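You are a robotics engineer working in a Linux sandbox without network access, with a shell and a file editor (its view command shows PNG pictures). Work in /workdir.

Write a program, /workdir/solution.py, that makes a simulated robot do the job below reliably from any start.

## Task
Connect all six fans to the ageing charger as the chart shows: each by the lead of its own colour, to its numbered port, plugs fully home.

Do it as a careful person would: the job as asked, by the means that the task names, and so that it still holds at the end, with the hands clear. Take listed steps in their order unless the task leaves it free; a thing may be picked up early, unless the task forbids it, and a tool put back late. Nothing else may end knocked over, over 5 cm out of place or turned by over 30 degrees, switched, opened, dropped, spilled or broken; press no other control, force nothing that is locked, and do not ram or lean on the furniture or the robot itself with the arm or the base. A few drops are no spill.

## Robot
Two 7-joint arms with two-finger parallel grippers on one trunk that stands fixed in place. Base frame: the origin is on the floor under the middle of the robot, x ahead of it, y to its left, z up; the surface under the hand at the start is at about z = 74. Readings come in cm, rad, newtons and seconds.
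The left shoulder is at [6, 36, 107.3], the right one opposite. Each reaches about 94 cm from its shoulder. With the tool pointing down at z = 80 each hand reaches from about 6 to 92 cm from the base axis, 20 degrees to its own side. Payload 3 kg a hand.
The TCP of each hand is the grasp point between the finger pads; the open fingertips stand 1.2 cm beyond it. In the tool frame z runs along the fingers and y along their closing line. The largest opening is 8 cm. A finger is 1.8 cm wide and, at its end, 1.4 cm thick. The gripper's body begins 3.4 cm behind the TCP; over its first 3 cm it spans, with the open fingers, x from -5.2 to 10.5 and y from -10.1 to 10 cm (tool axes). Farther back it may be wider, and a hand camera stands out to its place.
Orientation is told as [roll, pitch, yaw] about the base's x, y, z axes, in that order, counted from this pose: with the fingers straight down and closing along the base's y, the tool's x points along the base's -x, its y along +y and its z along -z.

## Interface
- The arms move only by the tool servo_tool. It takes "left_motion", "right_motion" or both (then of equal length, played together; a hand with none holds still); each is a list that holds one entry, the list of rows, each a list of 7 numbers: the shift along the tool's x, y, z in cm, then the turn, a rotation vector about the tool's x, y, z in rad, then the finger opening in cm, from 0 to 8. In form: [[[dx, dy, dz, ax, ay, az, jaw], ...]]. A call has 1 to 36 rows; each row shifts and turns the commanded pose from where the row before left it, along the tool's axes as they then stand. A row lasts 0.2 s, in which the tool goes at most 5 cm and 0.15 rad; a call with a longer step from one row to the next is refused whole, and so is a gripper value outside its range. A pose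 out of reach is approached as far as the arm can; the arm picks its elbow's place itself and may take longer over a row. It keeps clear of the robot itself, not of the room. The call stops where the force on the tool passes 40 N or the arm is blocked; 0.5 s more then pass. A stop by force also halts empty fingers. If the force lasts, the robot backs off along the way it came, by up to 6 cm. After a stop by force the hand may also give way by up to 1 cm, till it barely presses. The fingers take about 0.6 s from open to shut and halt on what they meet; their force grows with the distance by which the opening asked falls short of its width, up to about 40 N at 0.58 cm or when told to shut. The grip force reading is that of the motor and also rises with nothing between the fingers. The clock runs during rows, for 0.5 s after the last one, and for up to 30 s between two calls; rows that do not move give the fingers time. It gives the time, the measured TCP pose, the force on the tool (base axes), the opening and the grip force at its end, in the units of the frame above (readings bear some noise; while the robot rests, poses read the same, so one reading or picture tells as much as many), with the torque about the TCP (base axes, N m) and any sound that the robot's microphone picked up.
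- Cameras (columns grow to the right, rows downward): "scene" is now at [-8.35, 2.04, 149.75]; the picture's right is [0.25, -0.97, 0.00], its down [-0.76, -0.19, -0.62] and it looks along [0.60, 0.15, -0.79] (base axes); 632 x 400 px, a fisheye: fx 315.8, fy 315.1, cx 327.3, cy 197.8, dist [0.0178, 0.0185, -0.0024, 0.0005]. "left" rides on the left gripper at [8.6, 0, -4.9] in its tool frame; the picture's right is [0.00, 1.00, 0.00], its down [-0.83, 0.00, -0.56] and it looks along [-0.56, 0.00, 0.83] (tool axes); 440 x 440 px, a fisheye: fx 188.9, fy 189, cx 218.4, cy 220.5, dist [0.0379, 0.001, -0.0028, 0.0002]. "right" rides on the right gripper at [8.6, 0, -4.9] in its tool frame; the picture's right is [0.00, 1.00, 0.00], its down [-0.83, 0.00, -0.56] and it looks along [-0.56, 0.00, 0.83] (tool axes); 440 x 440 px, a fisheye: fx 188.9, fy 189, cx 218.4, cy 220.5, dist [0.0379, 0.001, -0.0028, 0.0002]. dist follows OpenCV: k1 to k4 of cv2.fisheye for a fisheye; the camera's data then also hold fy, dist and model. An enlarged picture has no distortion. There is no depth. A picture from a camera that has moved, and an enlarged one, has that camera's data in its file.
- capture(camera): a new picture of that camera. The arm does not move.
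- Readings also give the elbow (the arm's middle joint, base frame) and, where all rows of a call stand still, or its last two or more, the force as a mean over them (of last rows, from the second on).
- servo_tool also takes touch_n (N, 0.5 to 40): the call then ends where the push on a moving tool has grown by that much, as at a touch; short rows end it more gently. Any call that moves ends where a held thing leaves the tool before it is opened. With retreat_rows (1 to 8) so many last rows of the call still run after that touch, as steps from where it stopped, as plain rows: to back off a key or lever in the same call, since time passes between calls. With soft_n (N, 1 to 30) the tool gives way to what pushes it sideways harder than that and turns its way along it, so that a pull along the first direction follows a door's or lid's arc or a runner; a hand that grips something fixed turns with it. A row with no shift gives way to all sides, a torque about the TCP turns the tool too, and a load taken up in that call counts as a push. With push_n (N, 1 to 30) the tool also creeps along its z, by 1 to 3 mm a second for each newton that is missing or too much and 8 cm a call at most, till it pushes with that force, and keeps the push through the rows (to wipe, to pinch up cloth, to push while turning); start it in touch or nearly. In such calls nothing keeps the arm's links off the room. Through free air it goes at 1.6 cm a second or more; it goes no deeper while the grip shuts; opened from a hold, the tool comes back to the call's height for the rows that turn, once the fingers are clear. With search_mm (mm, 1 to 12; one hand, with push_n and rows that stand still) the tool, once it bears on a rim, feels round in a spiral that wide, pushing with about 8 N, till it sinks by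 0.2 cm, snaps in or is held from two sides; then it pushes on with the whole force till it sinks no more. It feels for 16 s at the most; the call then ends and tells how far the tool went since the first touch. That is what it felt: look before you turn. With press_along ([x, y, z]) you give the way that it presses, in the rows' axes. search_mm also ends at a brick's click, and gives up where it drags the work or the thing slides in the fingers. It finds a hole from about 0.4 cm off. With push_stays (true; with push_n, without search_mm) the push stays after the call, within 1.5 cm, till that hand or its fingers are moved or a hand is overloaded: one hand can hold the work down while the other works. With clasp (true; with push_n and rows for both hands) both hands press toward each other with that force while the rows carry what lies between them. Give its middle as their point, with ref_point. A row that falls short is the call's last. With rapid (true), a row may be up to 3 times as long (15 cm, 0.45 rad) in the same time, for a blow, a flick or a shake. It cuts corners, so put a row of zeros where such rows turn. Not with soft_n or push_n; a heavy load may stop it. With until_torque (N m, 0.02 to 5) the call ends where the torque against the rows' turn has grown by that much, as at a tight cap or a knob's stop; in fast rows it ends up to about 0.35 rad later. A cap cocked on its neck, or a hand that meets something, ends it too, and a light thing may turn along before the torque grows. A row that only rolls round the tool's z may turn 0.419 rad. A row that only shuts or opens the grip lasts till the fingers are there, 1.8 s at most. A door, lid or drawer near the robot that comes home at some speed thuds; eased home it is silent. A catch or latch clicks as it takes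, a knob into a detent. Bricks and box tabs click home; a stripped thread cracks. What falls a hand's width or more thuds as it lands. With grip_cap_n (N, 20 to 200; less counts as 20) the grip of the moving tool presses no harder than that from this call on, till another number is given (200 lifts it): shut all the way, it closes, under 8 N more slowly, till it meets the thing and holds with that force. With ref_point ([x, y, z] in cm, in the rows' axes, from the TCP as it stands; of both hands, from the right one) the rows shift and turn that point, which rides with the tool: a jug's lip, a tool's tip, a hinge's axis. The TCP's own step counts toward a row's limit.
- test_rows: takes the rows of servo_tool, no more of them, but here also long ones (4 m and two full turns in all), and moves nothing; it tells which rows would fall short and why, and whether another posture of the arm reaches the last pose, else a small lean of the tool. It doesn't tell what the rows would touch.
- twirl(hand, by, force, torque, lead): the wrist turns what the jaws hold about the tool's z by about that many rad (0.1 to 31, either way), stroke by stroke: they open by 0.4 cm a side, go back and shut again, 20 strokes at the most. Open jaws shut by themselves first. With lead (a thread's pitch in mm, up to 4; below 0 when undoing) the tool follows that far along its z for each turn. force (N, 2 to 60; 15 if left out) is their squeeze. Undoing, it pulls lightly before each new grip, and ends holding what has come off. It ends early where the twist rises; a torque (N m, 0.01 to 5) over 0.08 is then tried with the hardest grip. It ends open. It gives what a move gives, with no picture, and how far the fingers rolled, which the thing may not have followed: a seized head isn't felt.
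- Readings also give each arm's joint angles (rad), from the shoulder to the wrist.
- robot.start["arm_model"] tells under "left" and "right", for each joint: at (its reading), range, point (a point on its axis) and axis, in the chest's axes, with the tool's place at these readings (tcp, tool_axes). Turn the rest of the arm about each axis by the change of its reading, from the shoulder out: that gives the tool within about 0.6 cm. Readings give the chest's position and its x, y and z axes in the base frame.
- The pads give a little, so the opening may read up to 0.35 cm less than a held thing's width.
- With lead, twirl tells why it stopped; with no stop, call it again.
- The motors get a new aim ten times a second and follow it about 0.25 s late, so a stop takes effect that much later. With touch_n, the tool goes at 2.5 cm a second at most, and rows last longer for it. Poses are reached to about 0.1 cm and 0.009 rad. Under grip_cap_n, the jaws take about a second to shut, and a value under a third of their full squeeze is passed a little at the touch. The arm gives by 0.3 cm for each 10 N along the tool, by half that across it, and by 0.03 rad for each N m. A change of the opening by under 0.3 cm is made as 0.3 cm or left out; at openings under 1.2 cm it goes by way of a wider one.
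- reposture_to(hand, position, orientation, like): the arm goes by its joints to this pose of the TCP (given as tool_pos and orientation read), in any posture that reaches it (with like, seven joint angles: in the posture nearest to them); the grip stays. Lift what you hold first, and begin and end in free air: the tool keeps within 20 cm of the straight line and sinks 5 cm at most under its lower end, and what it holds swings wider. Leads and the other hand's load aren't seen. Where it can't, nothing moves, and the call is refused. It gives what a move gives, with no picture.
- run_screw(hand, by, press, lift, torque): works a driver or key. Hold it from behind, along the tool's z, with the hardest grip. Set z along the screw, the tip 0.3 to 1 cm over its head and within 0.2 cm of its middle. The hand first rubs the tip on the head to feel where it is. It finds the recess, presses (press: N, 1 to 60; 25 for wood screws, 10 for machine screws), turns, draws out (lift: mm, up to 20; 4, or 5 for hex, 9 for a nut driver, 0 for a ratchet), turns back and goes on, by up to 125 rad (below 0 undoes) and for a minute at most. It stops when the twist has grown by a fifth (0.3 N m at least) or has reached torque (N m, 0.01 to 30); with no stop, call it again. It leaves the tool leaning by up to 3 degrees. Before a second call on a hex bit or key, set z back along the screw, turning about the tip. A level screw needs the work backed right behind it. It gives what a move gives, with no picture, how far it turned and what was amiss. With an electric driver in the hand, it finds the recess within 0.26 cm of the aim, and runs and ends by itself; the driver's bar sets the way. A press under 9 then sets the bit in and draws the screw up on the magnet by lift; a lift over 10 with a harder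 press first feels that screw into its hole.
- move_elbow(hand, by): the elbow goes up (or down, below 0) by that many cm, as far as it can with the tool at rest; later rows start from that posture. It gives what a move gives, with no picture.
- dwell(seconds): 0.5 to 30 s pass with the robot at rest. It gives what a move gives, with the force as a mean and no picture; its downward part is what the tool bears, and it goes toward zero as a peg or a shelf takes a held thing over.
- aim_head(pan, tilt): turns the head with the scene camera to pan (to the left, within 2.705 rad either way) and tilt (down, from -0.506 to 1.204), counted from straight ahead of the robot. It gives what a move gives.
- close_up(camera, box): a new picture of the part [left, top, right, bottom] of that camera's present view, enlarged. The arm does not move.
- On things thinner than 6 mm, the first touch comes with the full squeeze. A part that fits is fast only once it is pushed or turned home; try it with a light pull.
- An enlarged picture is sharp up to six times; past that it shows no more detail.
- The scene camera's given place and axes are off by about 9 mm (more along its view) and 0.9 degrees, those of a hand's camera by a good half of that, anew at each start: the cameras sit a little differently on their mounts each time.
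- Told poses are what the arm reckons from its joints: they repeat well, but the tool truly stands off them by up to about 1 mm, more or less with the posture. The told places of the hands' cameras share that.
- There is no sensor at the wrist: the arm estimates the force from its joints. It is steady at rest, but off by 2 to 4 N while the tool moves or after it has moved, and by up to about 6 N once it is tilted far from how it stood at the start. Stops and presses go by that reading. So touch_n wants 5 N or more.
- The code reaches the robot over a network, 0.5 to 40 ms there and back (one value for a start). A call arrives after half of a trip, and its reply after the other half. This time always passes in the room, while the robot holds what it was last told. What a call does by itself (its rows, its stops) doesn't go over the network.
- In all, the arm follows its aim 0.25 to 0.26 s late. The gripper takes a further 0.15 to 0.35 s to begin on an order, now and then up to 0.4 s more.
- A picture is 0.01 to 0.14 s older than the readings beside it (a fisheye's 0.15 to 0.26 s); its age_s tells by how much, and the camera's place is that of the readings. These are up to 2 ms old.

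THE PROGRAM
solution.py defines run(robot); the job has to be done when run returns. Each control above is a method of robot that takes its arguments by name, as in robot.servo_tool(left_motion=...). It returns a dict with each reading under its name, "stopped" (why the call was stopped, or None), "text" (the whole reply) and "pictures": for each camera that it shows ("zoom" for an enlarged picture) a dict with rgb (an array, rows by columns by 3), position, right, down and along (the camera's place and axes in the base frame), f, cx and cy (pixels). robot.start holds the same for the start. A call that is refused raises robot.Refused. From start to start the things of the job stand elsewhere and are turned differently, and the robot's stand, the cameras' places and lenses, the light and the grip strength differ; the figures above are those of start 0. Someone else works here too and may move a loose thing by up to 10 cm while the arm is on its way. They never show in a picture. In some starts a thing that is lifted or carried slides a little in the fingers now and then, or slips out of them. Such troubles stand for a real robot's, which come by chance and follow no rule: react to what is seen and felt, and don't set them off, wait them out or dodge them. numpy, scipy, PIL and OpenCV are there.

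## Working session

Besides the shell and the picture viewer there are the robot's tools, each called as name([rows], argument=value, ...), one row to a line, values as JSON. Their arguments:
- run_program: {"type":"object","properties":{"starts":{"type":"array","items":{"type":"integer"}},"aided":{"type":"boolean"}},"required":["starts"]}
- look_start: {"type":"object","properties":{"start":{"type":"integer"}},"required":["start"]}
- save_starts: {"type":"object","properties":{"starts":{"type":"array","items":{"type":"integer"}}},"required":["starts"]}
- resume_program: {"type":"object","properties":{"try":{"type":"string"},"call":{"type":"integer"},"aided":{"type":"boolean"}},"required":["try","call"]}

Start 0 reads:
t: 0.0
left_tool_pos: [54.96, 17.67, 107.59]
left_orientation: [0.0, 0.0, 0.0]
left_ft_force: [0.0, 0.0, 0.0]
left_moment: [0.0, 0.0, 0.0]
left_grip_width: 8.0
left_grip_force: 0.1
left_joint angles: [0.269, -0.077, 0.087, 2.147, 0.007, 1.07, 0.353]
left_elbow: [11.4, 33.79, 139.39]
right_tool_pos: [56.88, -30.84, 106.27]
right_orientation: [0.0, 0.001, 0.0]
right_ft_force: [0.0, 0.0, 0.0]
right_moment: [0.0, 0.0, 0.0]
right_grip_width: 8.0
right_grip_force: 0.1
right_joint angles: [0.045, -0.096, 0.054, 2.204, 0.005, 1.035, 0.098]
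right_elbow: [11.11, -35.31, 139.5]
chest position: [-0.01, 0.0, 107.3]
chest axes: [[1.0, 0.0, 0.0], [0.0, 1.0, 0.0], [0.0, 0.0, 1.0]]
head pan, tilt: [0.248, 0.908]
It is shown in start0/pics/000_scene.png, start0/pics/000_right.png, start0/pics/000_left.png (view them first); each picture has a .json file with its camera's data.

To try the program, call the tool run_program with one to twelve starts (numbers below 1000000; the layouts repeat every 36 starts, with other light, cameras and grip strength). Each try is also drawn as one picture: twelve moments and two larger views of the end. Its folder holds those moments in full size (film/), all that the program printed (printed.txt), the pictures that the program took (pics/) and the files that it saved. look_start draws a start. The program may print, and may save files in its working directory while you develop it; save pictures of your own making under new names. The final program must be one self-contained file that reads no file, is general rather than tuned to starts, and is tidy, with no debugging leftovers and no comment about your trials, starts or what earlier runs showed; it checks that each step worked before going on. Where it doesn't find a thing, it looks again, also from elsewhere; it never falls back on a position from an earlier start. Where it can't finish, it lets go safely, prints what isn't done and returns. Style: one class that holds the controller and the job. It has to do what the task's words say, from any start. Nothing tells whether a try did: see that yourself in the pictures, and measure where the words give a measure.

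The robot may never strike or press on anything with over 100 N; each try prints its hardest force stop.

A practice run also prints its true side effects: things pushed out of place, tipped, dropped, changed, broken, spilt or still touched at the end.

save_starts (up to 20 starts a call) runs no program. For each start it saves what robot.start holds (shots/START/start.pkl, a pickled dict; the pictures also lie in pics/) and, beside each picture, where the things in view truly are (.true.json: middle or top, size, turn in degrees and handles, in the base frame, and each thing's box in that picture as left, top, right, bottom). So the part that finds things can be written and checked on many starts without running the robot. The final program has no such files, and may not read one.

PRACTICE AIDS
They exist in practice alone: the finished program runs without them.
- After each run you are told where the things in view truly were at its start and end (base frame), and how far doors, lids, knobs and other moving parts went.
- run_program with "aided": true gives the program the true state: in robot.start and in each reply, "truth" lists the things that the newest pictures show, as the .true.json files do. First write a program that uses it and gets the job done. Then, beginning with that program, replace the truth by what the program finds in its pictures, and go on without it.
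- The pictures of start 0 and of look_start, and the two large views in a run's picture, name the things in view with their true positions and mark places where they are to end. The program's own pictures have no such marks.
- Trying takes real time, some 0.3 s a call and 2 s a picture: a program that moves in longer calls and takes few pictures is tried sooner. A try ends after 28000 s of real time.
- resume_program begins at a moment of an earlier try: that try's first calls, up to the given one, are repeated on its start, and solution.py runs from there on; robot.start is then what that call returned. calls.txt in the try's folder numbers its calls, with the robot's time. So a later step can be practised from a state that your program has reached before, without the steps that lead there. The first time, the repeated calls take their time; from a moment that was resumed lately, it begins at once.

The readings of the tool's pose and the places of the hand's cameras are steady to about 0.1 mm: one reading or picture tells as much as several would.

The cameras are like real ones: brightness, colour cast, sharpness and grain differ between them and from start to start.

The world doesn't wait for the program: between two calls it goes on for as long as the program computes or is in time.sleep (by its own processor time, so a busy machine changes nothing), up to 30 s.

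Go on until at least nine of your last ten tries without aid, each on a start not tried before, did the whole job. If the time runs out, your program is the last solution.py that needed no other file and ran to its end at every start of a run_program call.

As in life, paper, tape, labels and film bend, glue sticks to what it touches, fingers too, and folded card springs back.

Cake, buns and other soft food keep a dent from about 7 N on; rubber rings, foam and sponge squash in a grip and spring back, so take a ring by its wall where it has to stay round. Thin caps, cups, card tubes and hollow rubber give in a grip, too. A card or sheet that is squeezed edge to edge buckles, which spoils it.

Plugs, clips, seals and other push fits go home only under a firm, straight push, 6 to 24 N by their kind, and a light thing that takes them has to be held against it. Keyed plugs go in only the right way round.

```bash
cd /workdir; ls -laR . | head -50; nproc; free -g; python3 --version; for f in start0/pics/*.json; do echo $f; cat $f; echo; done
```

```text
.:
total 16
drwxr-xr-x  4 agent agent 4096 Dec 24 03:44 .
drwxr-xr-x 22 root  root  4096 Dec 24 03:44 ..
drwxr-xr-x  2 agent agent 4096 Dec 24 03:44 pics
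drwxr-xr-x  3 agent agent 4096 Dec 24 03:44 start0

./pics:
total 8
drwxr-xr-x 2 agent agent 4096 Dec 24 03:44 .
drwxr-xr-x 4 agent agent 4096 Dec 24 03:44 ..

./start0:
total 12
drwxr-xr-x 3 agent agent 4096 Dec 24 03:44 .
drwxr-xr-x 4 agent agent 4096 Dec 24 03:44 ..
drwxr-xr-x 2 agent agent 4096 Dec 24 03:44 pics

./start0/pics:
total 924
drwxr-xr-x 2 agent agent   4096 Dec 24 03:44 .
drwxr-xr-x 3 agent agent   4096 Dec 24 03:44 ..
-rw-r--r-- 1 agent agent    269 Jan  1  1970 000_left.json
-rw-r--r-- 1 agent agent 294554 Jan  1  1970 000_left.png
-rw-r--r-- 1 agent agent    270 Jan  1  1970 000_right.json
-rw-r--r-- 1 agent agent 263378 Jan  1  1970 000_right.png
-rw-r--r-- 1 agent agent    271 Jan  1  1970 000_scene.json
-rw-r--r-- 1 agent agent 364237 Jan  1  1970 000_scene.png
2
               total        used        free      shared  buff/cache   available
Mem:               3           0           3           0           0           3
Swap:              0           0           0
Python 3.13.15
start0/pics/000_left.json
{"position": [46.32, 17.61, 112.45], "right": [-0.0012, 1.0, -0.0006], "down": [0.8273, 0.0014, 0.5618], "along": [0.5618, 0.0002, -0.8273], "f": 188.9, "cx": 218.4, "cy": 220.5, "fy": 189.0, "dist": [0.0379, 0.001, -0.0028, 0.0002], "model": "fisheye", "age_s": 0.207}
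start0/pics/000_right.json
{"position": [48.27, -30.78, 111.2], "right": [-0.0007, 1.0, -0.0012], "down": [0.8288, 0.0012, 0.5594], "along": [0.5594, -0.0007, -0.8288], "f": 188.9, "cx": 218.4, "cy": 220.5, "fy": 189.0, "dist": [0.0379, 0.001, -0.0028, 0.0002], "model": "fisheye", "age_s": 0.211}
start0/pics/000_scene.json
{"position": [-8.35, 2.04, 149.75], "right": [0.2454, -0.9694, 0.0], "down": [-0.7634, -0.1933, -0.6163], "along": [0.5974, 0.1513, -0.7875], "f": 315.8, "cx": 327.3, "cy": 197.8, "fy": 315.1, "dist": [0.0178, 0.0185, -0.0024, 0.0005], "model": "fisheye", "age_s": 0.161}
```

View /workdir/start0/pics/000_scene.png

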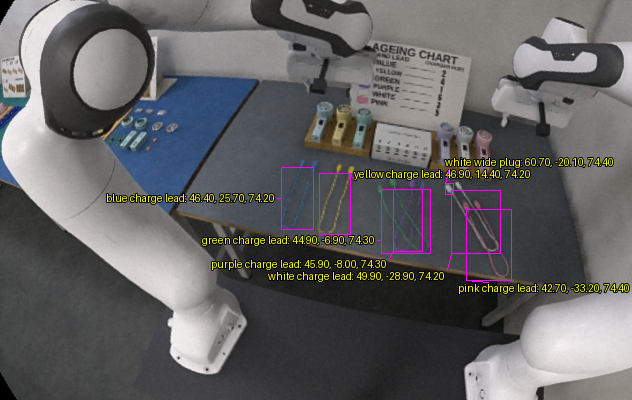

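View /workdir/start0/pics/000_right.png

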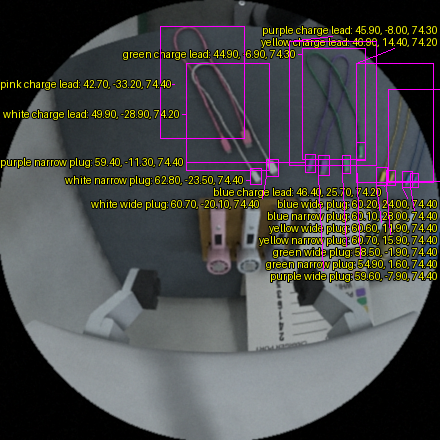

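View /workdir/start0/pics/000_left.png

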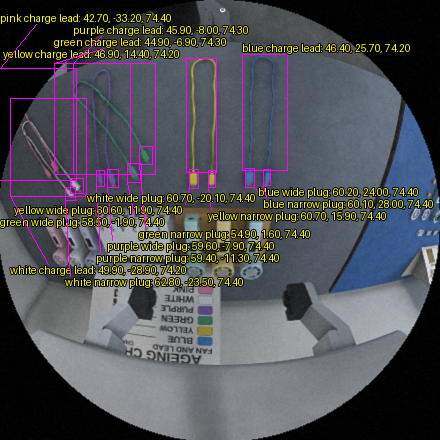

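save_starts(starts=[0,1,2,3,4,5,6,7,8,9,10,11,12,13,14,15,16,17])

```text
shots/0: start.pkl, pics/000_scene.true.json, pics/000_right.true.json, pics/000_left.true.json
shots/1: start.pkl, pics/000_scene.true.json, pics/000_right.true.json, pics/000_left.true.json
shots/2: start.pkl, pics/000_scene.true.json, pics/000_right.true.json, pics/000_left.true.json
shots/3: start.pkl, pics/000_scene.true.json, pics/000_right.true.json, pics/000_left.true.json
shots/4: start.pkl, pics/000_scene.true.json, pics/000_right.true.json, pics/000_left.true.json
shots/5: start.pkl, pics/000_scene.true.json, pics/000_right.true.json, pics/000_left.true.json
shots/6: start.pkl, pics/000_scene.true.json, pics/000_right.true.json, pics/000_left.true.json
shots/7: start.pkl, pics/000_scene.true.json, pics/000_right.true.json, pics/000_left.true.json
shots/8: start.pkl, pics/000_scene.true.json, pics/000_right.true.json, pics/000_left.true.json
shots/9: start.pkl, pics/000_scene.true.json, pics/000_right.true.json, pics/000_left.true.json
shots/10: start.pkl, pics/000_scene.true.json, pics/000_right.true.json, pics/000_left.true.json
shots/11: start.pkl, pics/000_scene.true.json, pics/000_right.true.json, pics/000_left.true.json
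shots/12: start.pkl, pics/000_scene.true.json, pics/000_right.true.json, pics/000_left.true.json
shots/13: start.pkl, pics/000_scene.true.json, pics/000_right.true.json, pics/000_left.true.json
shots/14: start.pkl, pics/000_scene.true.json, pics/000_right.true.json, pics/000_left.true.json
shots/15: start.pkl, pics/000_scene.true.json, pics/000_right.true.json, pics/000_left.true.json
shots/16: start.pkl, pics/000_scene.true.json, pics/000_right.true.json, pics/000_left.true.json
shots/17: start.pkl, pics/000_scene.true.json, pics/000_right.true.json, pics/000_left.true.json
```

look_start(start=1)

```text
t: 0.0
left_tool_pos: [61.76, 20.38, 110.22]
left_orientation: [0.0, 0.0, 0.0]
left_ft_force: [0.0, 0.0, 0.0]
left_moment: [0.0, 0.0, 0.0]
left_grip_width: 8.0
left_grip_force: 0.0
left_joint angles: [0.194, 0.072, 0.082, 1.899, -0.007, 1.171, 0.278]
left_elbow: [16.18, 33.3, 138.2]
right_tool_pos: [53.91, -35.93, 103.18]
right_orientation: [0.0, -0.002, 0.005]
right_ft_force: [0.0, 0.0, 0.0]
right_moment: [0.0, 0.0, 0.0]
right_grip_width: 8.0
right_grip_force: 0.1
right_joint angles: [0.005, -0.157, -0.003, 2.358, -0.002, 0.941, -0.002]
right_elbow: [9.2, -36.0, 139.79]
chest position: [0.0, -0.01, 107.31]
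chest axes: [[1.0, 0.0, 0.0], [0.0, 1.0, 0.0], [0.0, 0.0, 1.0]]
head pan, tilt: [0.0, 0.773]
pictures: runs/002_start1/pics/000_scene.png, runs/002_start1/pics/000_right.png, runs/002_start1/pics/000_left.png
```

```bash
cd /workdir; cat shots/0/pics/000_scene.true.json; echo; cat shots/0/pics/000_left.true.json; echo; cat shots/0/pics/000_right.true.json; python3 -c "
import pickle
d=pickle.load(open('shots/0/start.pkl','rb'))
for k,v in d.items():
    if k=='pictures':
        for c,p in v.items(): print(c,{a:(b if a!='rgb' else b.shape) for a,b in p.items()})
    else: print(k,repr(v))
"; pip list 2>/dev/null
```

```text
{"time_s": 0.0, "things": [{"name": "blue charge lead", "centre": [46.4, 25.7, 74.2], "corners": [[58.2, 24.0, 74.4], [58.3, 28.0, 74.4], [35.7, 27.0, 74.2], [35.8, 24.1, 74.2]], "top_z": 74.4, "box": [281, 167, 313, 229]}, {"name": "blue wide plug", "centre": [60.2, 24.0, 74.4], "size": [1.6, 0.8, 4.3], "yaw": -89.0, "tilt": 90, "foot_top_z": [74.0, 74.8]}, {"name": "blue narrow plug", "centre": [60.1, 28.0, 74.4], "size": [1.2, 0.7, 3.8], "yaw": -89.0, "tilt": 90, "foot_top_z": [74.0, 74.7]}, {"name": "yellow charge lead", "centre": [46.9, 14.4, 74.2], "corners": [[58.9, 16.0, 74.4], [36.5, 16.3, 74.2], [36.5, 13.2, 74.2], [58.5, 12.0, 74.4]], "top_z": 74.4, "box": [319, 173, 350, 234]}, {"name": "yellow wide plug", "centre": [60.6, 11.9, 74.4], "size": [1.6, 0.8, 4.3], "yaw": -92.0, "tilt": 90, "foot_top_z": [74.0, 74.8]}, {"name": "yellow narrow plug", "centre": [60.7, 15.9, 74.4], "size": [1.2, 0.7, 3.8], "yaw": -92.0, "tilt": 90, "foot_top_z": [74.0, 74.7]}, {"name": "green charge lead", "centre": [44.9, -6.9, 74.3], "corners": [[56.6, -2.7, 74.4], [53.2, 1.0, 74.4], [36.1, -12.1, 74.4], [37.6, -14.4, 74.2]], "top_z": 74.6, "box": [381, 189, 430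, 253]}, {"name": "green wide plug", "centre": [58.5, -1.9, 74.4], "size": [1.6, 0.8, 4.3], "yaw": -66.0, "tilt": 90, "foot_top_z": [74.0, 74.9]}, {"name": "green narrow plug", "centre": [54.9, 1.6, 74.4], "size": [1.2, 0.7, 3.8], "yaw": -70.0, "tilt": 90, "foot_top_z": [74.0, 74.7]}, {"name": "purple charge lead", "centre": [45.9, -8.0, 74.3], "corners": [[57.6, -8.1, 74.4], [35.7, -5.2, 74.2], [35.6, -7.8, 74.2], [57.6, -11.1, 74.4]], "top_z": 74.6, "box": [393, 189, 422, 251]}, {"name": "purple wide plug", "centre": [59.6, -7.9, 74.4], "size": [1.6, 0.8, 4.3], "yaw": -85.0, "tilt": 90, "foot_top_z": [74.0, 74.8]}, {"name": "purple narrow plug", "centre": [59.4, -11.3, 74.4], "size": [1.2, 0.7, 3.8], "yaw": -97.0, "tilt": 90, "foot_top_z": [74.0, 74.7]}, {"name": "white charge lead", "centre": [49.9, -28.9, 74.2], "corners": [[61.3, -24.5, 74.4], [58.9, -21.2, 74.4], [40.4, -32.8, 74.4], [42.2, -35.7, 74.6]], "top_z": 74.6, "box": [451, 190, 500, 253]}, {"name": "white wide plug", "centre": [60.7, -20.1, 74.4], "size": [1.6, 0.8, 4.3], "yaw": -57.0, "tilt": 90, "foot_top_z": [74.0, 74.8], "box": [445, 183, 453, 194]}, {"name": "white narrow plug", "centre": [62.8, -23.5, 74.4], "size": [1.2, 0.7, 3.8], "yaw": -57.0, "tilt": 90, "foot_top_z": [74.0, 74.7]}, {"name": "pink charge lead", "centre": [42.7, -33.2, 74.4], "corners": [[54.4, -30.6, 74.4], [52.6, -26.5, 74.4], [32.9, -35.5, 74.2], [34.1, -38.6, 74.2]], "top_z": 74.7, "box": [466, 209, 511, 280]}]}
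{"time_s": 0.0, "things": [{"name": "blue charge lead", "centre": [46.4, 25.7, 74.2], "corners": [[58.2, 24.0, 74.4], [58.3, 28.0, 74.4], [35.7, 27.0, 74.2], [35.8, 24.1, 74.2]], "top_z": 74.4, "box": [242, 54, 287, 170]}, {"name": "blue wide plug", "centre": [60.2, 24.0, 74.4], "size": [1.6, 0.8, 4.3], "yaw": -89.0, "tilt": 90, "foot_top_z": [74.0, 74.8], "box": [245, 168, 254, 187]}, {"name": "blue narrow plug", "centre": [60.1, 28.0, 74.4], "size": [1.2, 0.7, 3.8], "yaw": -89.0, "tilt": 90, "foot_top_z": [74.0, 74.7], "box": [263, 169, 270, 185]}, {"name": "yellow charge lead", "centre": [46.9, 14.4, 74.2], "corners": [[58.9, 16.0, 74.4], [36.5, 16.3, 74.2], [36.5, 13.2, 74.2], [58.5, 12.0, 74.4]], "top_z": 74.4, "box": [186, 58, 216, 172]}, {"name": "yellow wide plug", "centre": [60.6, 11.9, 74.4], "size": [1.6, 0.8, 4.3], "yaw": -92.0, "tilt": 90, "foot_top_z": [74.0, 74.8], "box": [189, 169, 198, 188]}, {"name": "yellow narrow plug", "centre": [60.7, 15.9, 74.4], "size": [1.2, 0.7, 3.8], "yaw": -92.0, "tilt": 90, "foot_top_z": [74.0, 74.7], "box": [208, 170, 215, 187]}, {"name": "green charge lead", "centre": [44.9, -6.9, 74.3], "corners": [[56.6, -2.7, 74.4], [53.2, 1.0, 74.4], [36.1, -12.1, 74.4], [37.6, -14.4, 74.2]], "top_z": 74.6, "box": [54, 63, 155, 174]}, {"name": "green wide plug", "centre": [58.5, -1.9, 74.4], "size": [1.6, 0.8, 4.3], "yaw": -66.0, "tilt": 90, "foot_top_z": [74.0, 74.9], "box": [127, 163, 141, 182]}, {"name": "green narrow plug", "centre": [54.9, 1.6, 74.4], "size": [1.2, 0.7, 3.8], "yaw": -70.0, "tilt": 90, "foot_top_z": [74.0, 74.7], "box": [139, 146, 152, 164]}, {"name": "purple charge lead", "centre": [45.9, -8.0, 74.3], "corners": [[57.6, -8.1, 74.4], [35.7, -5.2, 74.2], [35.6, -7.8, 74.2], [57.6, -11.1, 74.4]], "top_z": 74.6, "box":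 [73, 63, 130, 174]}, {"name": "purple wide plug", "centre": [59.6, -7.9, 74.4], "size": [1.6, 0.8, 4.3], "yaw": -85.0, "tilt": 90, "foot_top_z": [74.0, 74.8], "box": [107, 169, 118, 187]}, {"name": "purple narrow plug", "centre": [59.4, -11.3, 74.4], "size": [1.2, 0.7, 3.8], "yaw": -97.0, "tilt": 90, "foot_top_z": [74.0, 74.7], "box": [96, 170, 104, 186]}, {"name": "white charge lead", "centre": [49.9, -28.9, 74.2], "corners": [[61.3, -24.5, 74.4], [58.9, -21.2, 74.4], [40.4, -32.8, 74.4], [42.2, -35.7, 74.6]], "top_z": 74.6, "box": [10, 98, 86, 196]}, {"name": "white wide plug", "centre": [60.7, -20.1, 74.4], "size": [1.6, 0.8, 4.3], "yaw": -57.0, "tilt": 90, "foot_top_z": [74.0, 74.8], "box": [70, 178, 83, 193]}, {"name": "white narrow plug", "centre": [62.8, -23.5, 74.4], "size": [1.2, 0.7, 3.8], "yaw": -57.0, "tilt": 90, "foot_top_z": [74.0, 74.7], "box": [65, 187, 75, 200]}, {"name": "pink charge lead", "centre": [42.7, -33.2, 74.4], "corners": [[54.4, -30.6, 74.4], [52.6, -26.5, 74.4], [32.9, -35.5, 74.2], [34.1, -38.6, 74.2]], "top_z": 74.7, "box": [-3, 68, 76, 180]}]}
{"time_s": 0.0, "things": [{"name": "blue charge lead", "centre": [46.4, 25.7, 74.2], "corners": [[58.2, 24.0, 74.4], [58.3, 28.0, 74.4], [35.7, 27.0, 74.2], [35.8, 24.1, 74.2]], "top_z": 74.4, "box": [388, 89, 440, 181]}, {"name": "blue wide plug", "centre": [60.2, 24.0, 74.4], "size": [1.6, 0.8, 4.3], "yaw": -89.0, "tilt": 90, "foot_top_z": [74.0, 74.8], "box": [402, 171, 412, 187]}, {"name": "blue narrow plug", "centre": [60.1, 28.0, 74.4], "size": [1.2, 0.7, 3.8], "yaw": -89.0, "tilt": 90, "foot_top_z": [74.0, 74.7], "box": [410, 173, 418, 187]}, {"name": "yellow charge lead", "centre": [46.9, 14.4, 74.2], "corners": [[58.9, 16.0, 74.4], [36.5, 16.3, 74.2], [36.5, 13.2, 74.2], [58.5, 12.0, 74.4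]], "top_z": 74.4, "box": [356, 63, 433, 182]}, {"name": "yellow wide plug", "centre": [60.6, 11.9, 74.4], "size": [1.6, 0.8, 4.3], "yaw": -92.0, "tilt": 90, "foot_top_z": [74.0, 74.8], "box": [376, 167, 387, 185]}, {"name": "yellow narrow plug", "centre": [60.7, 15.9, 74.4], "size": [1.2, 0.7, 3.8], "yaw": -92.0, "tilt": 90, "foot_top_z": [74.0, 74.7], "box": [386, 170, 395, 185]}, {"name": "green charge lead", "centre": [44.9, -6.9, 74.3], "corners": [[56.6, -2.7, 74.4], [53.2, 1.0, 74.4], [36.1, -12.1, 74.4], [37.6, -14.4, 74.2]], "top_z": 74.6, "box": [302, 48, 365, 159]}, {"name": "green wide plug", "centre": [58.5, -1.9, 74.4], "size": [1.6, 0.8, 4.3], "yaw": -66.0, "tilt": 90, "foot_top_z": [74.0, 74.9], "box": [342, 155, 350, 173]}, {"name": "green narrow plug", "centre": [54.9, 1.6, 74.4], "size": [1.2, 0.7, 3.8], "yaw": -70.0, "tilt": 90, "foot_top_z": [74.0, 74.7], "box": [356, 142, 365, 160]}, {"name": "purple charge lead", "centre": [45.9, -8.0, 74.3], "corners": [[57.6, -8.1, 74.4], [35.7, -5.2, 74.2], [35.6, -7.8, 74.2], [57.6, -11.1, 74.4]], "top_z": 74.6, "box": [289, 41, 376, 165]}, {"name": "purple wide plug", "centre": [59.6, -7.9, 74.4], "size": [1.6, 0.8, 4.3], "yaw": -85.0, "tilt": 90, "foot_top_z": [74.0, 74.8], "box": [318, 155, 329, 175]}, {"name": "purple narrow plug", "centre": [59.4, -11.3, 74.4], "size": [1.2, 0.7, 3.8], "yaw": -97.0, "tilt": 90, "foot_top_z": [74.0, 74.7], "box": [305, 154, 315, 172]}, {"name": "white charge lead", "centre": [49.9, -28.9, 74.2], "corners": [[61.3, -24.5, 74.4], [58.9, -21.2, 74.4], [40.4, -32.8, 74.4], [42.2, -35.7, 74.6]], "top_z": 74.6, "box": [186, 63, 269, 170]}, {"name": "white wide plug", "centre": [60.7, -20.1, 74.4], "size": [1.6, 0.8, 4.3], "yaw": -57.0, "tilt": 90, "foot_top_z": [74.0, 74.8], "box":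 [266, 159, 278, 176]}, {"name": "white narrow plug", "centre": [62.8, -23.5, 74.4], "size": [1.2, 0.7, 3.8], "yaw": -57.0, "tilt": 90, "foot_top_z": [74.0, 74.7], "box": [250, 168, 261, 184]}, {"name": "pink charge lead", "centre": [42.7, -33.2, 74.4], "corners": [[54.4, -30.6, 74.4], [52.6, -26.5, 74.4], [32.9, -35.5, 74.2], [34.1, -38.6, 74.2]], "top_z": 74.7, "box": [160, 26, 244, 138]}]}stopped None
text 't: 0.0\nleft_tool_pos: [54.96, 17.67, 107.59]\nleft_orientation: [0.0, 0.0, 0.0]\nleft_ft_force: [0.0, 0.0, 0.0]\nleft_moment: [0.0, 0.0, 0.0]\nleft_grip_width: 8.0\nleft_grip_force: 0.1\nleft_joint angles: [0.269, -0.077, 0.087, 2.147, 0.007, 1.07, 0.353]\nleft_elbow: [11.4, 33.79, 139.39]\nright_tool_pos: [56.88, -30.84, 106.27]\nright_orientation: [0.0, 0.001, 0.0]\nright_ft_force: [0.0, 0.0, 0.0]\nright_moment: [0.0, 0.0, 0.0]\nright_grip_width: 8.0\nright_grip_force: 0.1\nright_joint angles: [0.045, -0.096, 0.054, 2.204, 0.005, 1.035, 0.098]\nright_elbow: [11.11, -35.31, 139.5]\nchest position: [-0.01, 0.0, 107.3]\nchest axes: [[1.0, 0.0, 0.0], [0.0, 1.0, 0.0], [0.0, 0.0, 1.0]]\nhead pan, tilt: [0.248, 0.908]'
t 0.0
left_tool_pos [54.96, 17.67, 107.59]
left_orientation [0.0, 0.0, 0.0]
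left_ft_force [0.0, 0.0, 0.0]
left_moment [0.0, 0.0, 0.0]
left_grip_width 8.0
left_grip_force 0.1
left_joint angles [0.269, -0.077, 0.087, 2.147, 0.007, 1.07, 0.353]
left_elbow [11.4, 33.79, 139.39]
right_tool_pos [56.88, -30.84, 106.27]
right_orientation [0.0, 0.001, 0.0]
right_ft_force [0.0, 0.0, 0.0]
right_moment [0.0, 0.0, 0.0]
right_grip_width 8.0
right_grip_force 0.1
right_joint angles [0.045, -0.096, 0.054, 2.204, 0.005, 1.035, 0.098]
right_elbow [11.11, -35.31, 139.5]
chest position [-0.01, 0.0, 107.3]
chest axes [[1.0, 0.0, 0.0], [0.0, 1.0, 0.0], [0.0, 0.0, 1.0]]
head pan, tilt [0.248, 0.908]
scene {'position': array([ -8.35,   2.04, 149.75]), 'right': array([ 0.2454, -0.9694,  0.    ]), 'down': array([-0.7634, -0.1933, -0.6163]), 'along': array([ 0.5974,  0.1513, -0.7875]), 'f': 315.8, 'cx': 327.3, 'cy': 197.8, 'fy': 315.1, 'dist': array([ 0.0178,  0.0185, -0.0024,  0.0005]), 'model': 'fisheye', 'age_s': 0.161, 'rgb': (400, 632, 3)}
right {'position': array([ 48.27, -30.78, 111.2 ]), 'right': array([-7.0e-04,  1.0e+00, -1.2e-03]), 'down': array([0.8288, 0.0012, 0.5594]), 'along': array([ 5.594e-01, -7.000e-04, -8.288e-01]), 'f': 188.9, 'cx': 218.4, 'cy': 220.5, 'fy': 189.0, 'dist': array([ 0.0379,  0.001 , -0.0028,  0.0002]), 'model': 'fisheye', 'age_s': 0.211, 'rgb': (440, 440, 3)}
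left {'position': array([ 46.32,  17.61, 112.45]), 'right': array([-1.2e-03,  1.0e+00, -6.0e-04]), 'down': array([0.8273, 0.0014, 0.5618]), 'along': array([ 5.618e-01,  2.000e-04, -8.273e-01]), 'f': 188.9, 'cx': 218.4, 'cy': 220.5, 'fy': 189.0, 'dist': array([ 0.0379,  0.001 , -0.0028,  0.0002]), 'model': 'fisheye', 'age_s': 0.207, 'rgb': (440, 440, 3)}
arm_model {'left': {'at': [0.2693, -0.07679, 0.08779, 2.14693, 0.0075, 1.07058, 0.35325], 'range': [[-2.86234, 2.86234], [-1.72788, 1.72788], [-2.86234, 2.86234], [0.10472, 3.03687], [-2.86234, 2.86234], [-0.57596, 3.12414], [-3.64774, 2.07694]], 'point': [[6.0, 36.0, 0.0], [6.0, 36.0, 0.0], [3.66, 36.64, 31.51], [11.37, 33.77, 32.14], [46.68, 20.68, 20.98], [46.68, 20.68, 20.98], [54.94, 17.64, 10.28]], 'axis': [[0.0, 0.0, -1.0], [0.2661, 0.9639, 0.0], [0.0739, -0.0204, -0.9971], [0.3493, 0.937, 0.0067], [-0.8235, 0.3036, 0.4792], [0.3459, 0.9383, 0.0001], [-0.0005, 0.0001, 1.0]], 'slides': [False, False, False, False, False, False, False], 'tcp': [54.95, 17.64, 0.28], 'tool_axes': [[-1.0, 0.0, -0.0005], [0.0, 1.0, -0.0001], [0.0005, -0.0001, -1.0]]}, 'right': {'at': [0.0452, -0.09652, 0.0548, 2.20435, 0.00541, 1.03585, 0.09756], 'range': [[-2.86234, 2.86234], [-1.72788, 1.72788], [-2.86234, 2.86234], [0.10472, 3.03687], [-2.86234, 2.86234], [-0.57596, 3.12414], [-3.64774, 2.07694]], 'point': [[6.0, -36.0, 0.0], [6.0, -36.0, 0.0], [2.96, -36.14, 31.45], [11.13, -35.32, 32.25], [48.16, -31.68, 19.68], [48.16, -31.68, 19.68], [56.9, -30.83, 8.97]], 'axis': [[0.0, 0.0, 1.0], [-0.0452, 0.999, 0.0], [-0.0963, -0.0044, 0.9953], [-0.0996, 0.995, -0.0053], [0.8551, 0.0829, -0.5117], [-0.0968, 0.9953, -0.0006], [-0.0021, -0.0008, -1.0]], 'slides': [False, False, False, False, False, False, False], 'tcp': [56.88, -30.84, -1.03], 'tool_axes':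 [[-1.0, 0.0005, 0.0021], [0.0005, 1.0, -0.0008], [-0.0021, -0.0008, -1.0]]}}
```

```bash
cd /workdir; mkdir -p tmp; python3 -c "
from PIL import Image
ims=[Image.open(f'shots/{i}/pics/000_scene.png') for i in range(9)]
W,H=ims[0].size
m=Image.new('RGB',(W*3,H*3))
for i,im in enumerate(ims): m.paste(im,((i%3)*W,(i//3)*H))
m.save('tmp/m.png')
"
```

```text
(no output)
```

View /workdir/tmp/m.png

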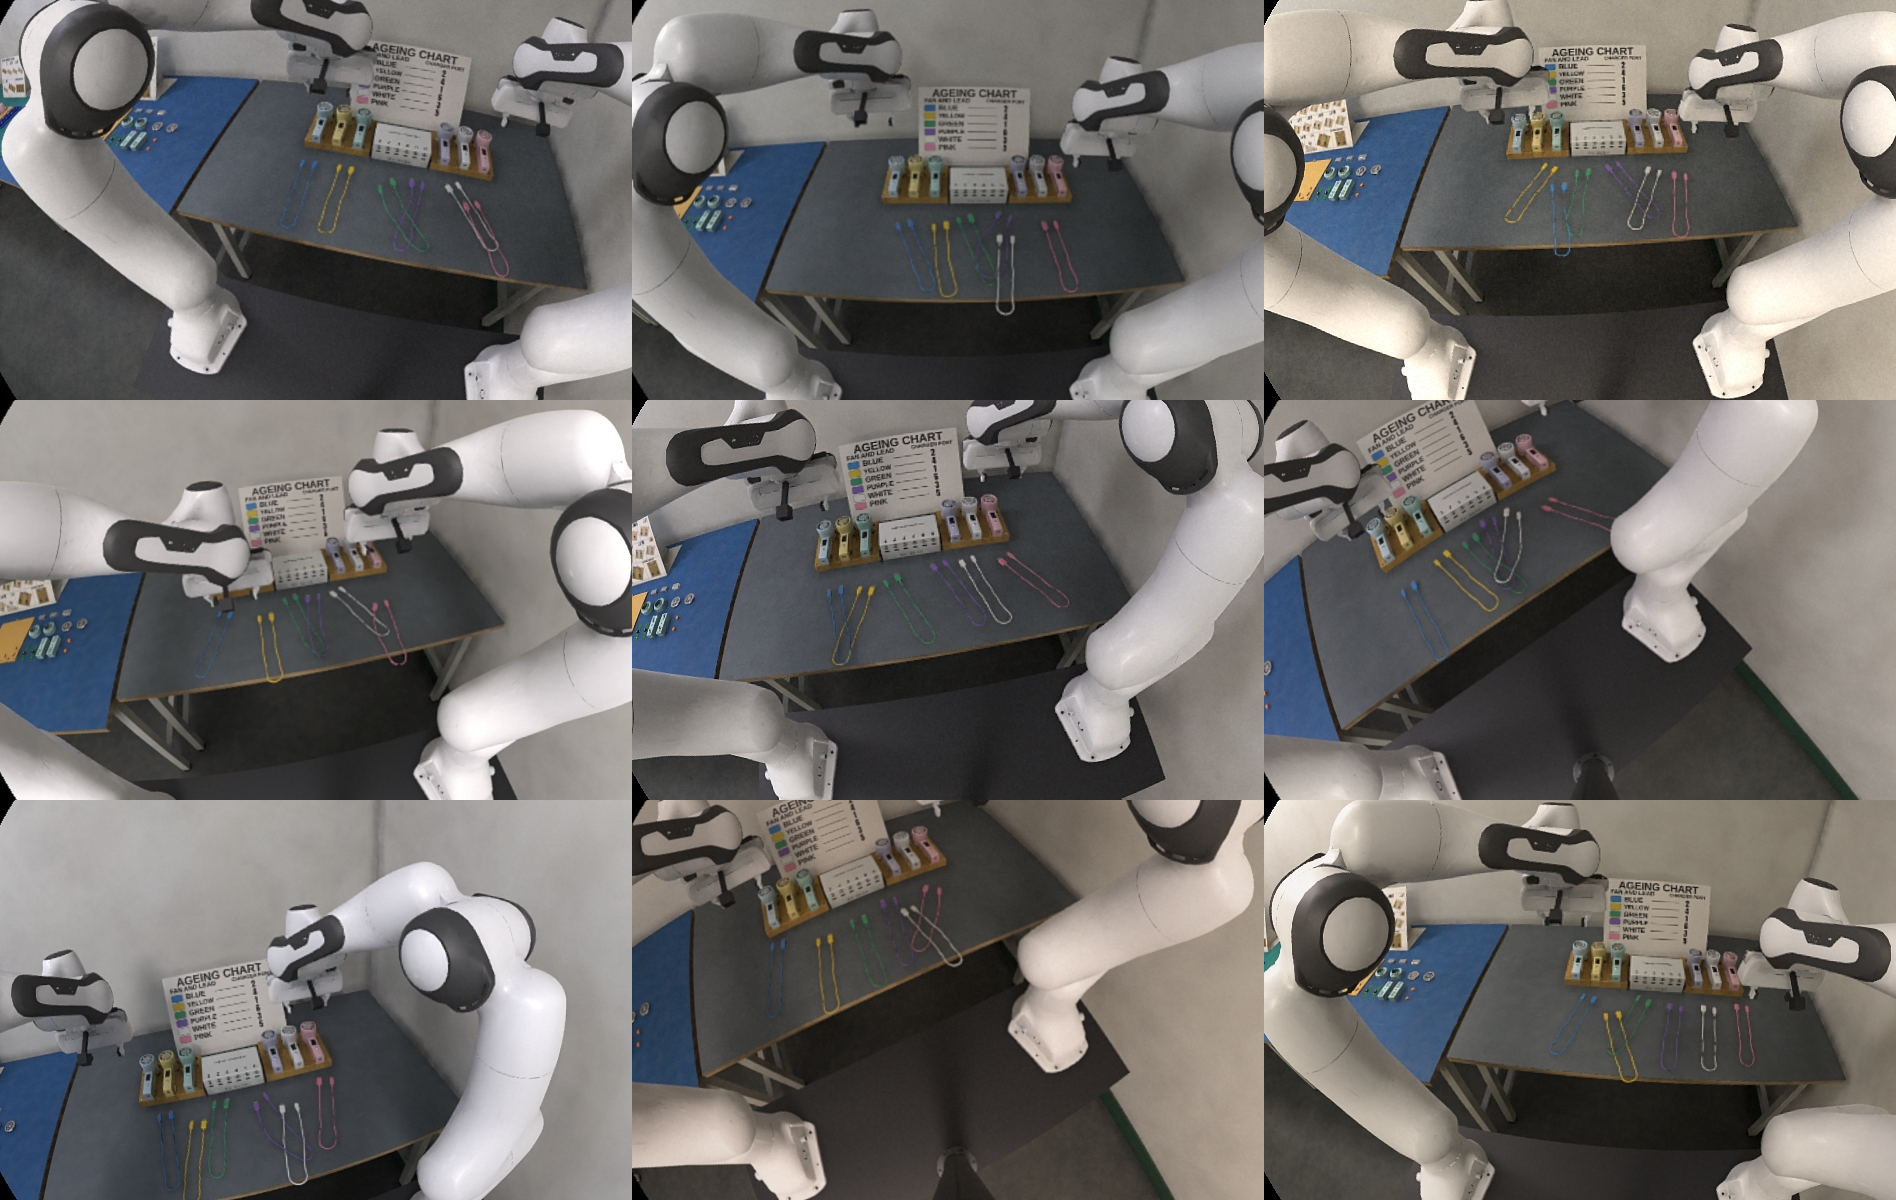

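```bash
cd /workdir; cat > solution.py <<'EOF'
import numpy as np
def run(robot):
    r = robot.close_up(camera="scene", box=[360,30,480,135])
    print(r["text"]); print({k:{a:b for a,b in v.items() if a!='rgb'} for k,v in r["pictures"].items()}, r["pictures"]["zoom"]["rgb"].shape)
    r = robot.close_up(camera="scene", box=[360,110,445,180])
    r = robot.close_up(camera="scene", box=[295,95,385,165])
    r = robot.close_up(camera="scene", box=[425,115,505,185])
    r = robot.close_up(camera="right", box=[180,140,300,290])
    print(r["text"]); print({k:{a:b for a,b in v.items() if a!='rgb'} for k,v in r["pictures"].items()}, r["pictures"]["zoom"]["rgb"].shape)
    r = robot.close_up(camera="left", box=[180,140,280,210])
    r = robot.servo_tool(left_motion=[[[0,-3,3,0,0,0,8]]*5])
    print(r["text"]); print(r.keys())
    r = robot.capture(camera="left")
    print(r["text"]); print(r.keys())
    print([a for a in dir(robot)])
EOF
```

```text
(no output)
```

run_program(starts=[0], aided=true)

```text
start 0: the program ran to its end; ended at 2 s after 8 calls; force stops 0; side effects: none; picture: runs/003_start0/film.png
truly, at the start (base frame, cm): blue charge lead middle [46.4, 25.7, 74.2]; blue wide plug middle [60.2, 24.0, 74.4], turned -89.0 degrees; blue narrow plug middle [60.1, 28.0, 74.4], turned -89.0 degrees; yellow charge lead middle [46.9, 14.4, 74.2]; yellow wide plug middle [60.6, 11.9, 74.4], turned -92.0 degrees; yellow narrow plug middle [60.7, 15.9, 74.4], turned -92.0 degrees; green charge lead middle [44.9, -6.9, 74.3]; green wide plug middle [58.5, -1.9, 74.4], turned -66.0 degrees; green narrow plug middle [54.9, 1.6, 74.4], turned -70.0 degrees; purple charge lead middle [45.9, -8.0, 74.3]; purple wide plug middle [59.6, -7.9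, 74.4], turned -85.0 degrees; purple narrow plug middle [59.4, -11.3, 74.4], turned -97.0 degrees; white charge lead middle [49.9, -28.9, 74.2]; white wide plug middle [60.7, -20.1, 74.4], turned -57.0 degrees; white narrow plug middle [62.8, -23.5, 74.4], turned -57.0 degrees; pink charge lead middle [42.7, -33.2, 74.4]
truly, at the end (base frame, cm): blue charge lead middle [46.4, 25.7, 74.2]; blue wide plug middle [60.2, 24.0, 74.4], turned -89.0 degrees; blue narrow plug middle [60.1, 28.0, 74.4], turned -89.0 degrees; yellow charge lead middle [46.9, 14.4, 74.2]; yellow wide plug middle [60.6, 11.9, 74.4], turned -92.0 degrees; yellow narrow plug middle [60.7, 15.9, 74.4], turned -92.0 degrees; green charge lead middle [44.9, -6.9, 74.3]; green wide plug middle [58.5, -1.9, 74.4], turned -66.0 degrees; green narrow plug middle [54.9, 1.6, 74.4], turned -70.0 degrees; purple charge lead middle [45.9, -8.0, 74.3]; purple wide plug middle [59.6, -7.9, 74.4], turned -85.0 degrees; purple narrow plug middle [59.4, -11.3, 74.4], turned -97.0 degrees; white charge lead middle [49.9, -28.9, 74.2]; white wide plug middle [60.7, -20.1, 74.4], turned -57.0 degrees; white narrow plug middle [62.8, -23.5, 74.4], turned -57.0 degrees; pink charge lead middle [42.7, -33.2, 74.4]
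4.23 times; it has an f, cx and cy of its own
{'zoom': {'position': array([ -8.35,   2.04, 149.75]), 'right': array([ 0.2454, -0.9694,  0.    ]), 'down': array([-0.7634, -0.1933, -0.6163]), 'along': array([ 0.5974,  0.1513, -0.7875]), 'f': 1337.1, 'cx': -140.5, 'cy': 876.5, 'age_s': 0.181}} (632, 632, 3)
2.63 times; it has an f, cx and cy of its own
{'zoom': {'position': array([ 48.28, -30.77, 111.2 ]), 'right': array([-5.0e-04,  1.0e+00, -1.3e-03]), 'down': array([0.8286, 0.0011, 0.5598]), 'along': array([ 5.598e-01, -8.000e-04, -8.286e-01]), 'f': 496.8, 'cx': 153.2, 'cy': 237.6, 'age_s': 0.191}} (440, 440, 3)
t: 2.4
left_tool_pos: [54.98, 2.76, 92.67]
left_orientation: [0.0, 0.0, 0.0]
left_ft_force: [-1.3, -0.3, 0.0]
left_moment: [-0.09, -0.1, -0.05]
left_grip_width: 8.0
left_grip_force: 0.2
left_joint angles: [0.415, 0.316, 0.188, 2.051, -0.082, 0.782, 0.653]
left_elbow: [21.4, 27.5, 134.8]
right_tool_pos: [56.88, -30.84, 106.27]
right_orientation: [-0.002, 0.001, 0.0]
right_ft_force: [0.3, 0.1, 2.3]
right_moment: [-0.09, -0.02, -0.01]
right_grip_width: 8.0
right_grip_force: 0.0
right_joint angles: [0.045, -0.096, 0.054, 2.204, 0.005, 1.037, 0.098]
right_elbow: [11.11, -35.31, 139.5]
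left joints allow a turn about the tool's z of: [4.887, -1.571]
chest position: [-0.01, 0.0, 107.3]
chest axes: [[1.0, 0.0, 0.0], [0.0, 1.0, 0.0], [0.0, 0.0, 1.0]]
head pan, tilt: [0.248, 0.908]
dict_keys(['stopped', 'text', 't', 'left_tool_pos', 'left_orientation', 'left_ft_force', 'left_moment', 'left_grip_width', 'left_grip_force', 'left_joint angles', 'left_elbow', 'right_tool_pos', 'right_orientation', 'right_ft_force', 'right_moment', 'right_grip_width', 'right_grip_force', 'right_joint angles', 'right_elbow', "left joints allow a turn about the tool's z of", 'chest position', 'chest axes', 'head pan, tilt', 'truth', 'pictures'])
taken
dict_keys(['stopped', 'text', 'taken', 'truth', 'pictures'])
['Refused', '__class__', '__delattr__', '__dict__', '__dir__', '__doc__', '__eq__', '__firstlineno__', '__format__', '__ge__', '__getattr__', '__getattribute__', '__getstate__', '__gt__', '__hash__', '__init__', '__init_subclass__', '__le__', '__lt__', '__module__', '__ne__', '__new__', '__reduce__', '__reduce_ex__', '__repr__', '__setattr__', '__sizeof__', '__static_attributes__', '__str__', '__subclasshook__', '__weakref__', '_answer', '_n', 'start']
```

```bash
cd /workdir; ls -R runs/003_start0; cat runs/003_start0/calls.txt; python3 -c "
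from PIL import Image
import glob
fs=sorted(glob.glob('runs/003_start0/pics/*zoom*.png'))
print(fs)
m=Image.new('RGB',(632*3,632*2))
for i,f in enumerate(fs): m.paste(Image.open(f),((i%3)*632,(i//3)*632))
m.save('tmp/m.png')
"
```

```text
runs/003_start0:
calls.txt
film
film.png
pics
printed.txt
solution.py

runs/003_start0/film:
00_0s.png
01_0s.png
02_0s.png
03_0s.png
04_0s.png
05_0s.png
06_2s.png
07_2s.png
08_2s.png
09_2s.png
10_2s.png
11_2s.png

runs/003_start0/pics:
000_left.json
000_left.png
000_right.json
000_right.png
000_scene.json
000_scene.png
001_zoom.json
001_zoom.png
002_zoom.json
002_zoom.png
003_zoom.json
003_zoom.png
004_zoom.json
004_zoom.png
005_zoom.json
005_zoom.png
006_zoom.json
006_zoom.png
008_left.json
008_left.png
1 0.0 s close_up
2 0.0 s close_up
3 0.1 s close_up
4 0.1 s close_up
5 0.1 s close_up
6 0.1 s close_up
7 2.4 s servo_tool
8 2.4 s capture
['runs/003_start0/pics/001_zoom.png', 'runs/003_start0/pics/002_zoom.png', 'runs/003_start0/pics/003_zoom.png', 'runs/003_start0/pics/004_zoom.png', 'runs/003_start0/pics/005_zoom.png', 'runs/003_start0/pics/006_zoom.png']
```

View /workdir/tmp/m.png

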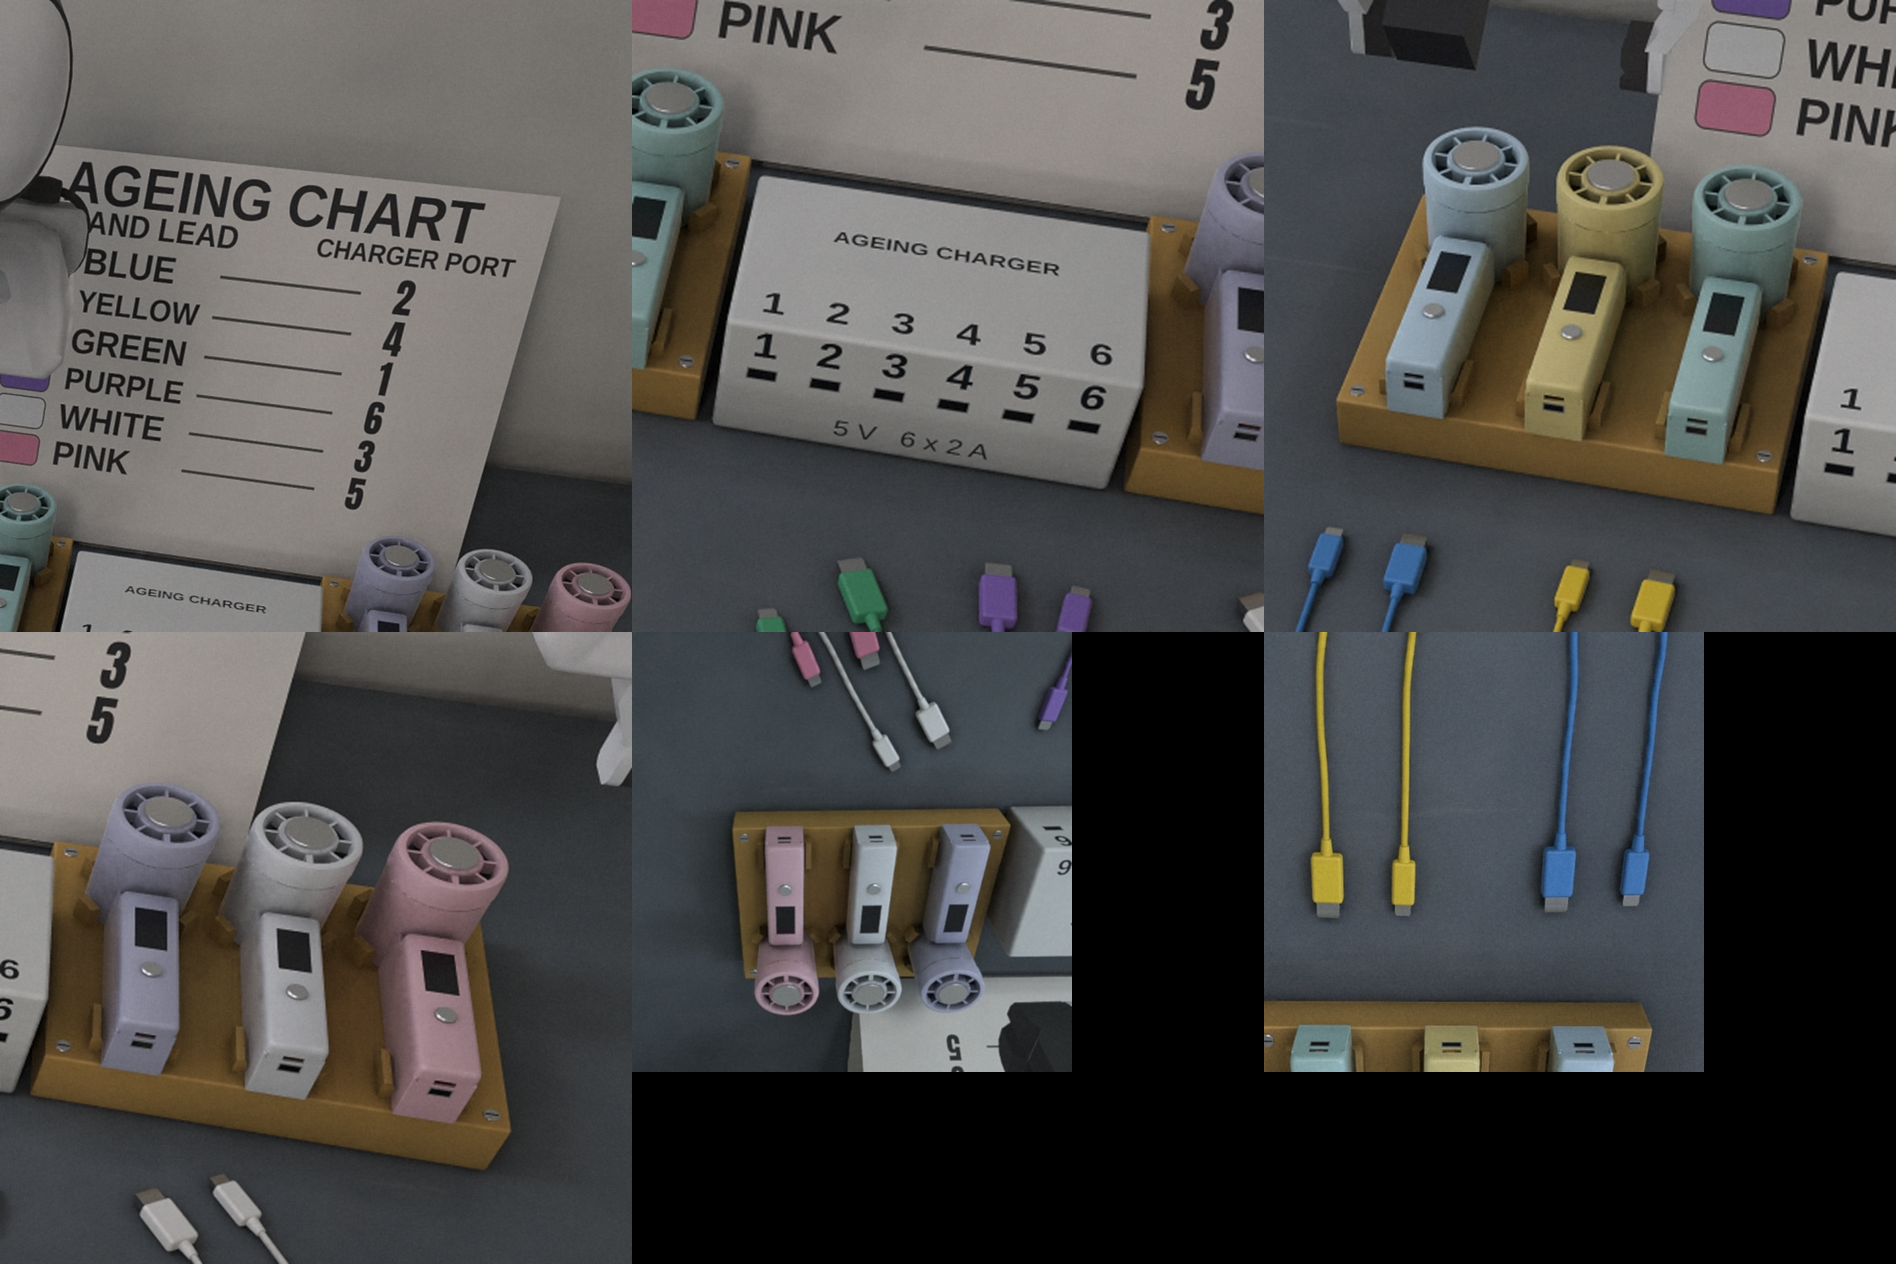

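```bash
cd /workdir; cat > dev.py <<'EOF'
import numpy as np, json, cv2
from PIL import Image
def load(path):
    d=json.load(open(path.replace('.png','.json')))
    d={k:(np.array(v) if isinstance(v,list) else v) for k,v in d.items()}
    d['rgb']=np.array(Image.open(path).convert('RGB'))
    return d
def ray(p,u,v):
    x=(u-p['cx'])/p['f']; y=(v-p['cy'])/p.get('fy',p['f'])
    if p.get('model')=='fisheye':
        rd=np.hypot(x,y); th=rd; k=p['dist']
        for _ in range(10): th=rd/(1+k[0]*th**2+k[1]*th**4+k[2]*th**6+k[3]*th**8)
        s=np.sin(th)/max(rd,1e-9); d=np.array([x*s,y*s,np.cos(th)])
    else: d=np.array([x,y,1.])
    d=d[0]*p['right']+d[1]*p['down']+d[2]*p['along']
    return d/np.linalg.norm(d)
def onz(p,u,v,z):
    d=ray(p,u,v); return p['position']+d*(z-p['position'][2])/d[2]
def onx(p,u,v,x):
    d=ray(p,u,v); return p['position']+d*(x-p['position'][0])/d[0]
def tri(obs):
    A=np.zeros((3,3)); b=np.zeros(3)
    for p,u,v in obs:
        d=ray(p,u,v); M=np.eye(3)-np.outer(d,d); A+=M; b+=M@p['position']
    return np.linalg.solve(A,b)
def montage(fs,out,cols=3,scale=1):
    ims=[Image.open(f).convert('RGB') if isinstance(f,str) else Image.fromarray(f) for f in fs]
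    W=max(i.size[0] for i in ims);H=max(i.size[1] for i in ims)
    rows=(len(ims)+cols-1)//cols
    m=Image.new('RGB',(W*cols,H*rows))
    for i,im in enumerate(ims): m.paste(im,((i%cols)*W,(i//cols)*H))
    if scale!=1: m=m.resize((int(m.size[0]*scale),int(m.size[1]*scale)),Image.LANCZOS)
    m.save(out)
EOF
python3 -c "
from dev import *
np.set_printoptions(precision=2,suppress=True)
p=load('runs/003_start0/pics/002_zoom.png')
a=onz(p,715-632,423,74);b=onz(p,1105-632,487,74);print(a,b)
x=(a[0]+b[0])/2
for u,v in [(761,375),(825,385),(889,395),(953,405),(1018,416),(1084,427),(728,322),(1142,385)]: print(onx(p,u-632,v,x))
print(onz(p,998-632,598,74.8),onz(p,862-632,594,74.8))
p=load('runs/003_start0/pics/003_zoom.png')
a=onz(p,1340-1264,441,74);b=onz(p,1772-1264,512,74);print(a,b)
for u,v in [(1338,402),(1414,384),(1553,405),(1696,429)]: print(onx(p,u-1264,v,x))
"
```

```text
[69.66  6.02 74.  ] [ 69.96 -13.11  74.  ]
[69.81  4.19 77.55]
[69.81  1.09 77.62]
[69.81 -1.99 77.68]
[69.81 -5.03 77.74]
[69.81 -8.11 77.75]
[ 69.81 -11.19  77.77]
[69.81  6.16 80.53]
[ 69.81 -13.05  80.93]
[60.74 -8.52 74.8 ] [59.44 -2.4  74.8 ]
[69.49 29.77 74.  ] [69.83  7.14 74.  ]
[69.81 29.83 76.37]
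[69.81 25.74 78.45]
[69.81 18.59 78.63]
[69.81 11.39 78.65]
```

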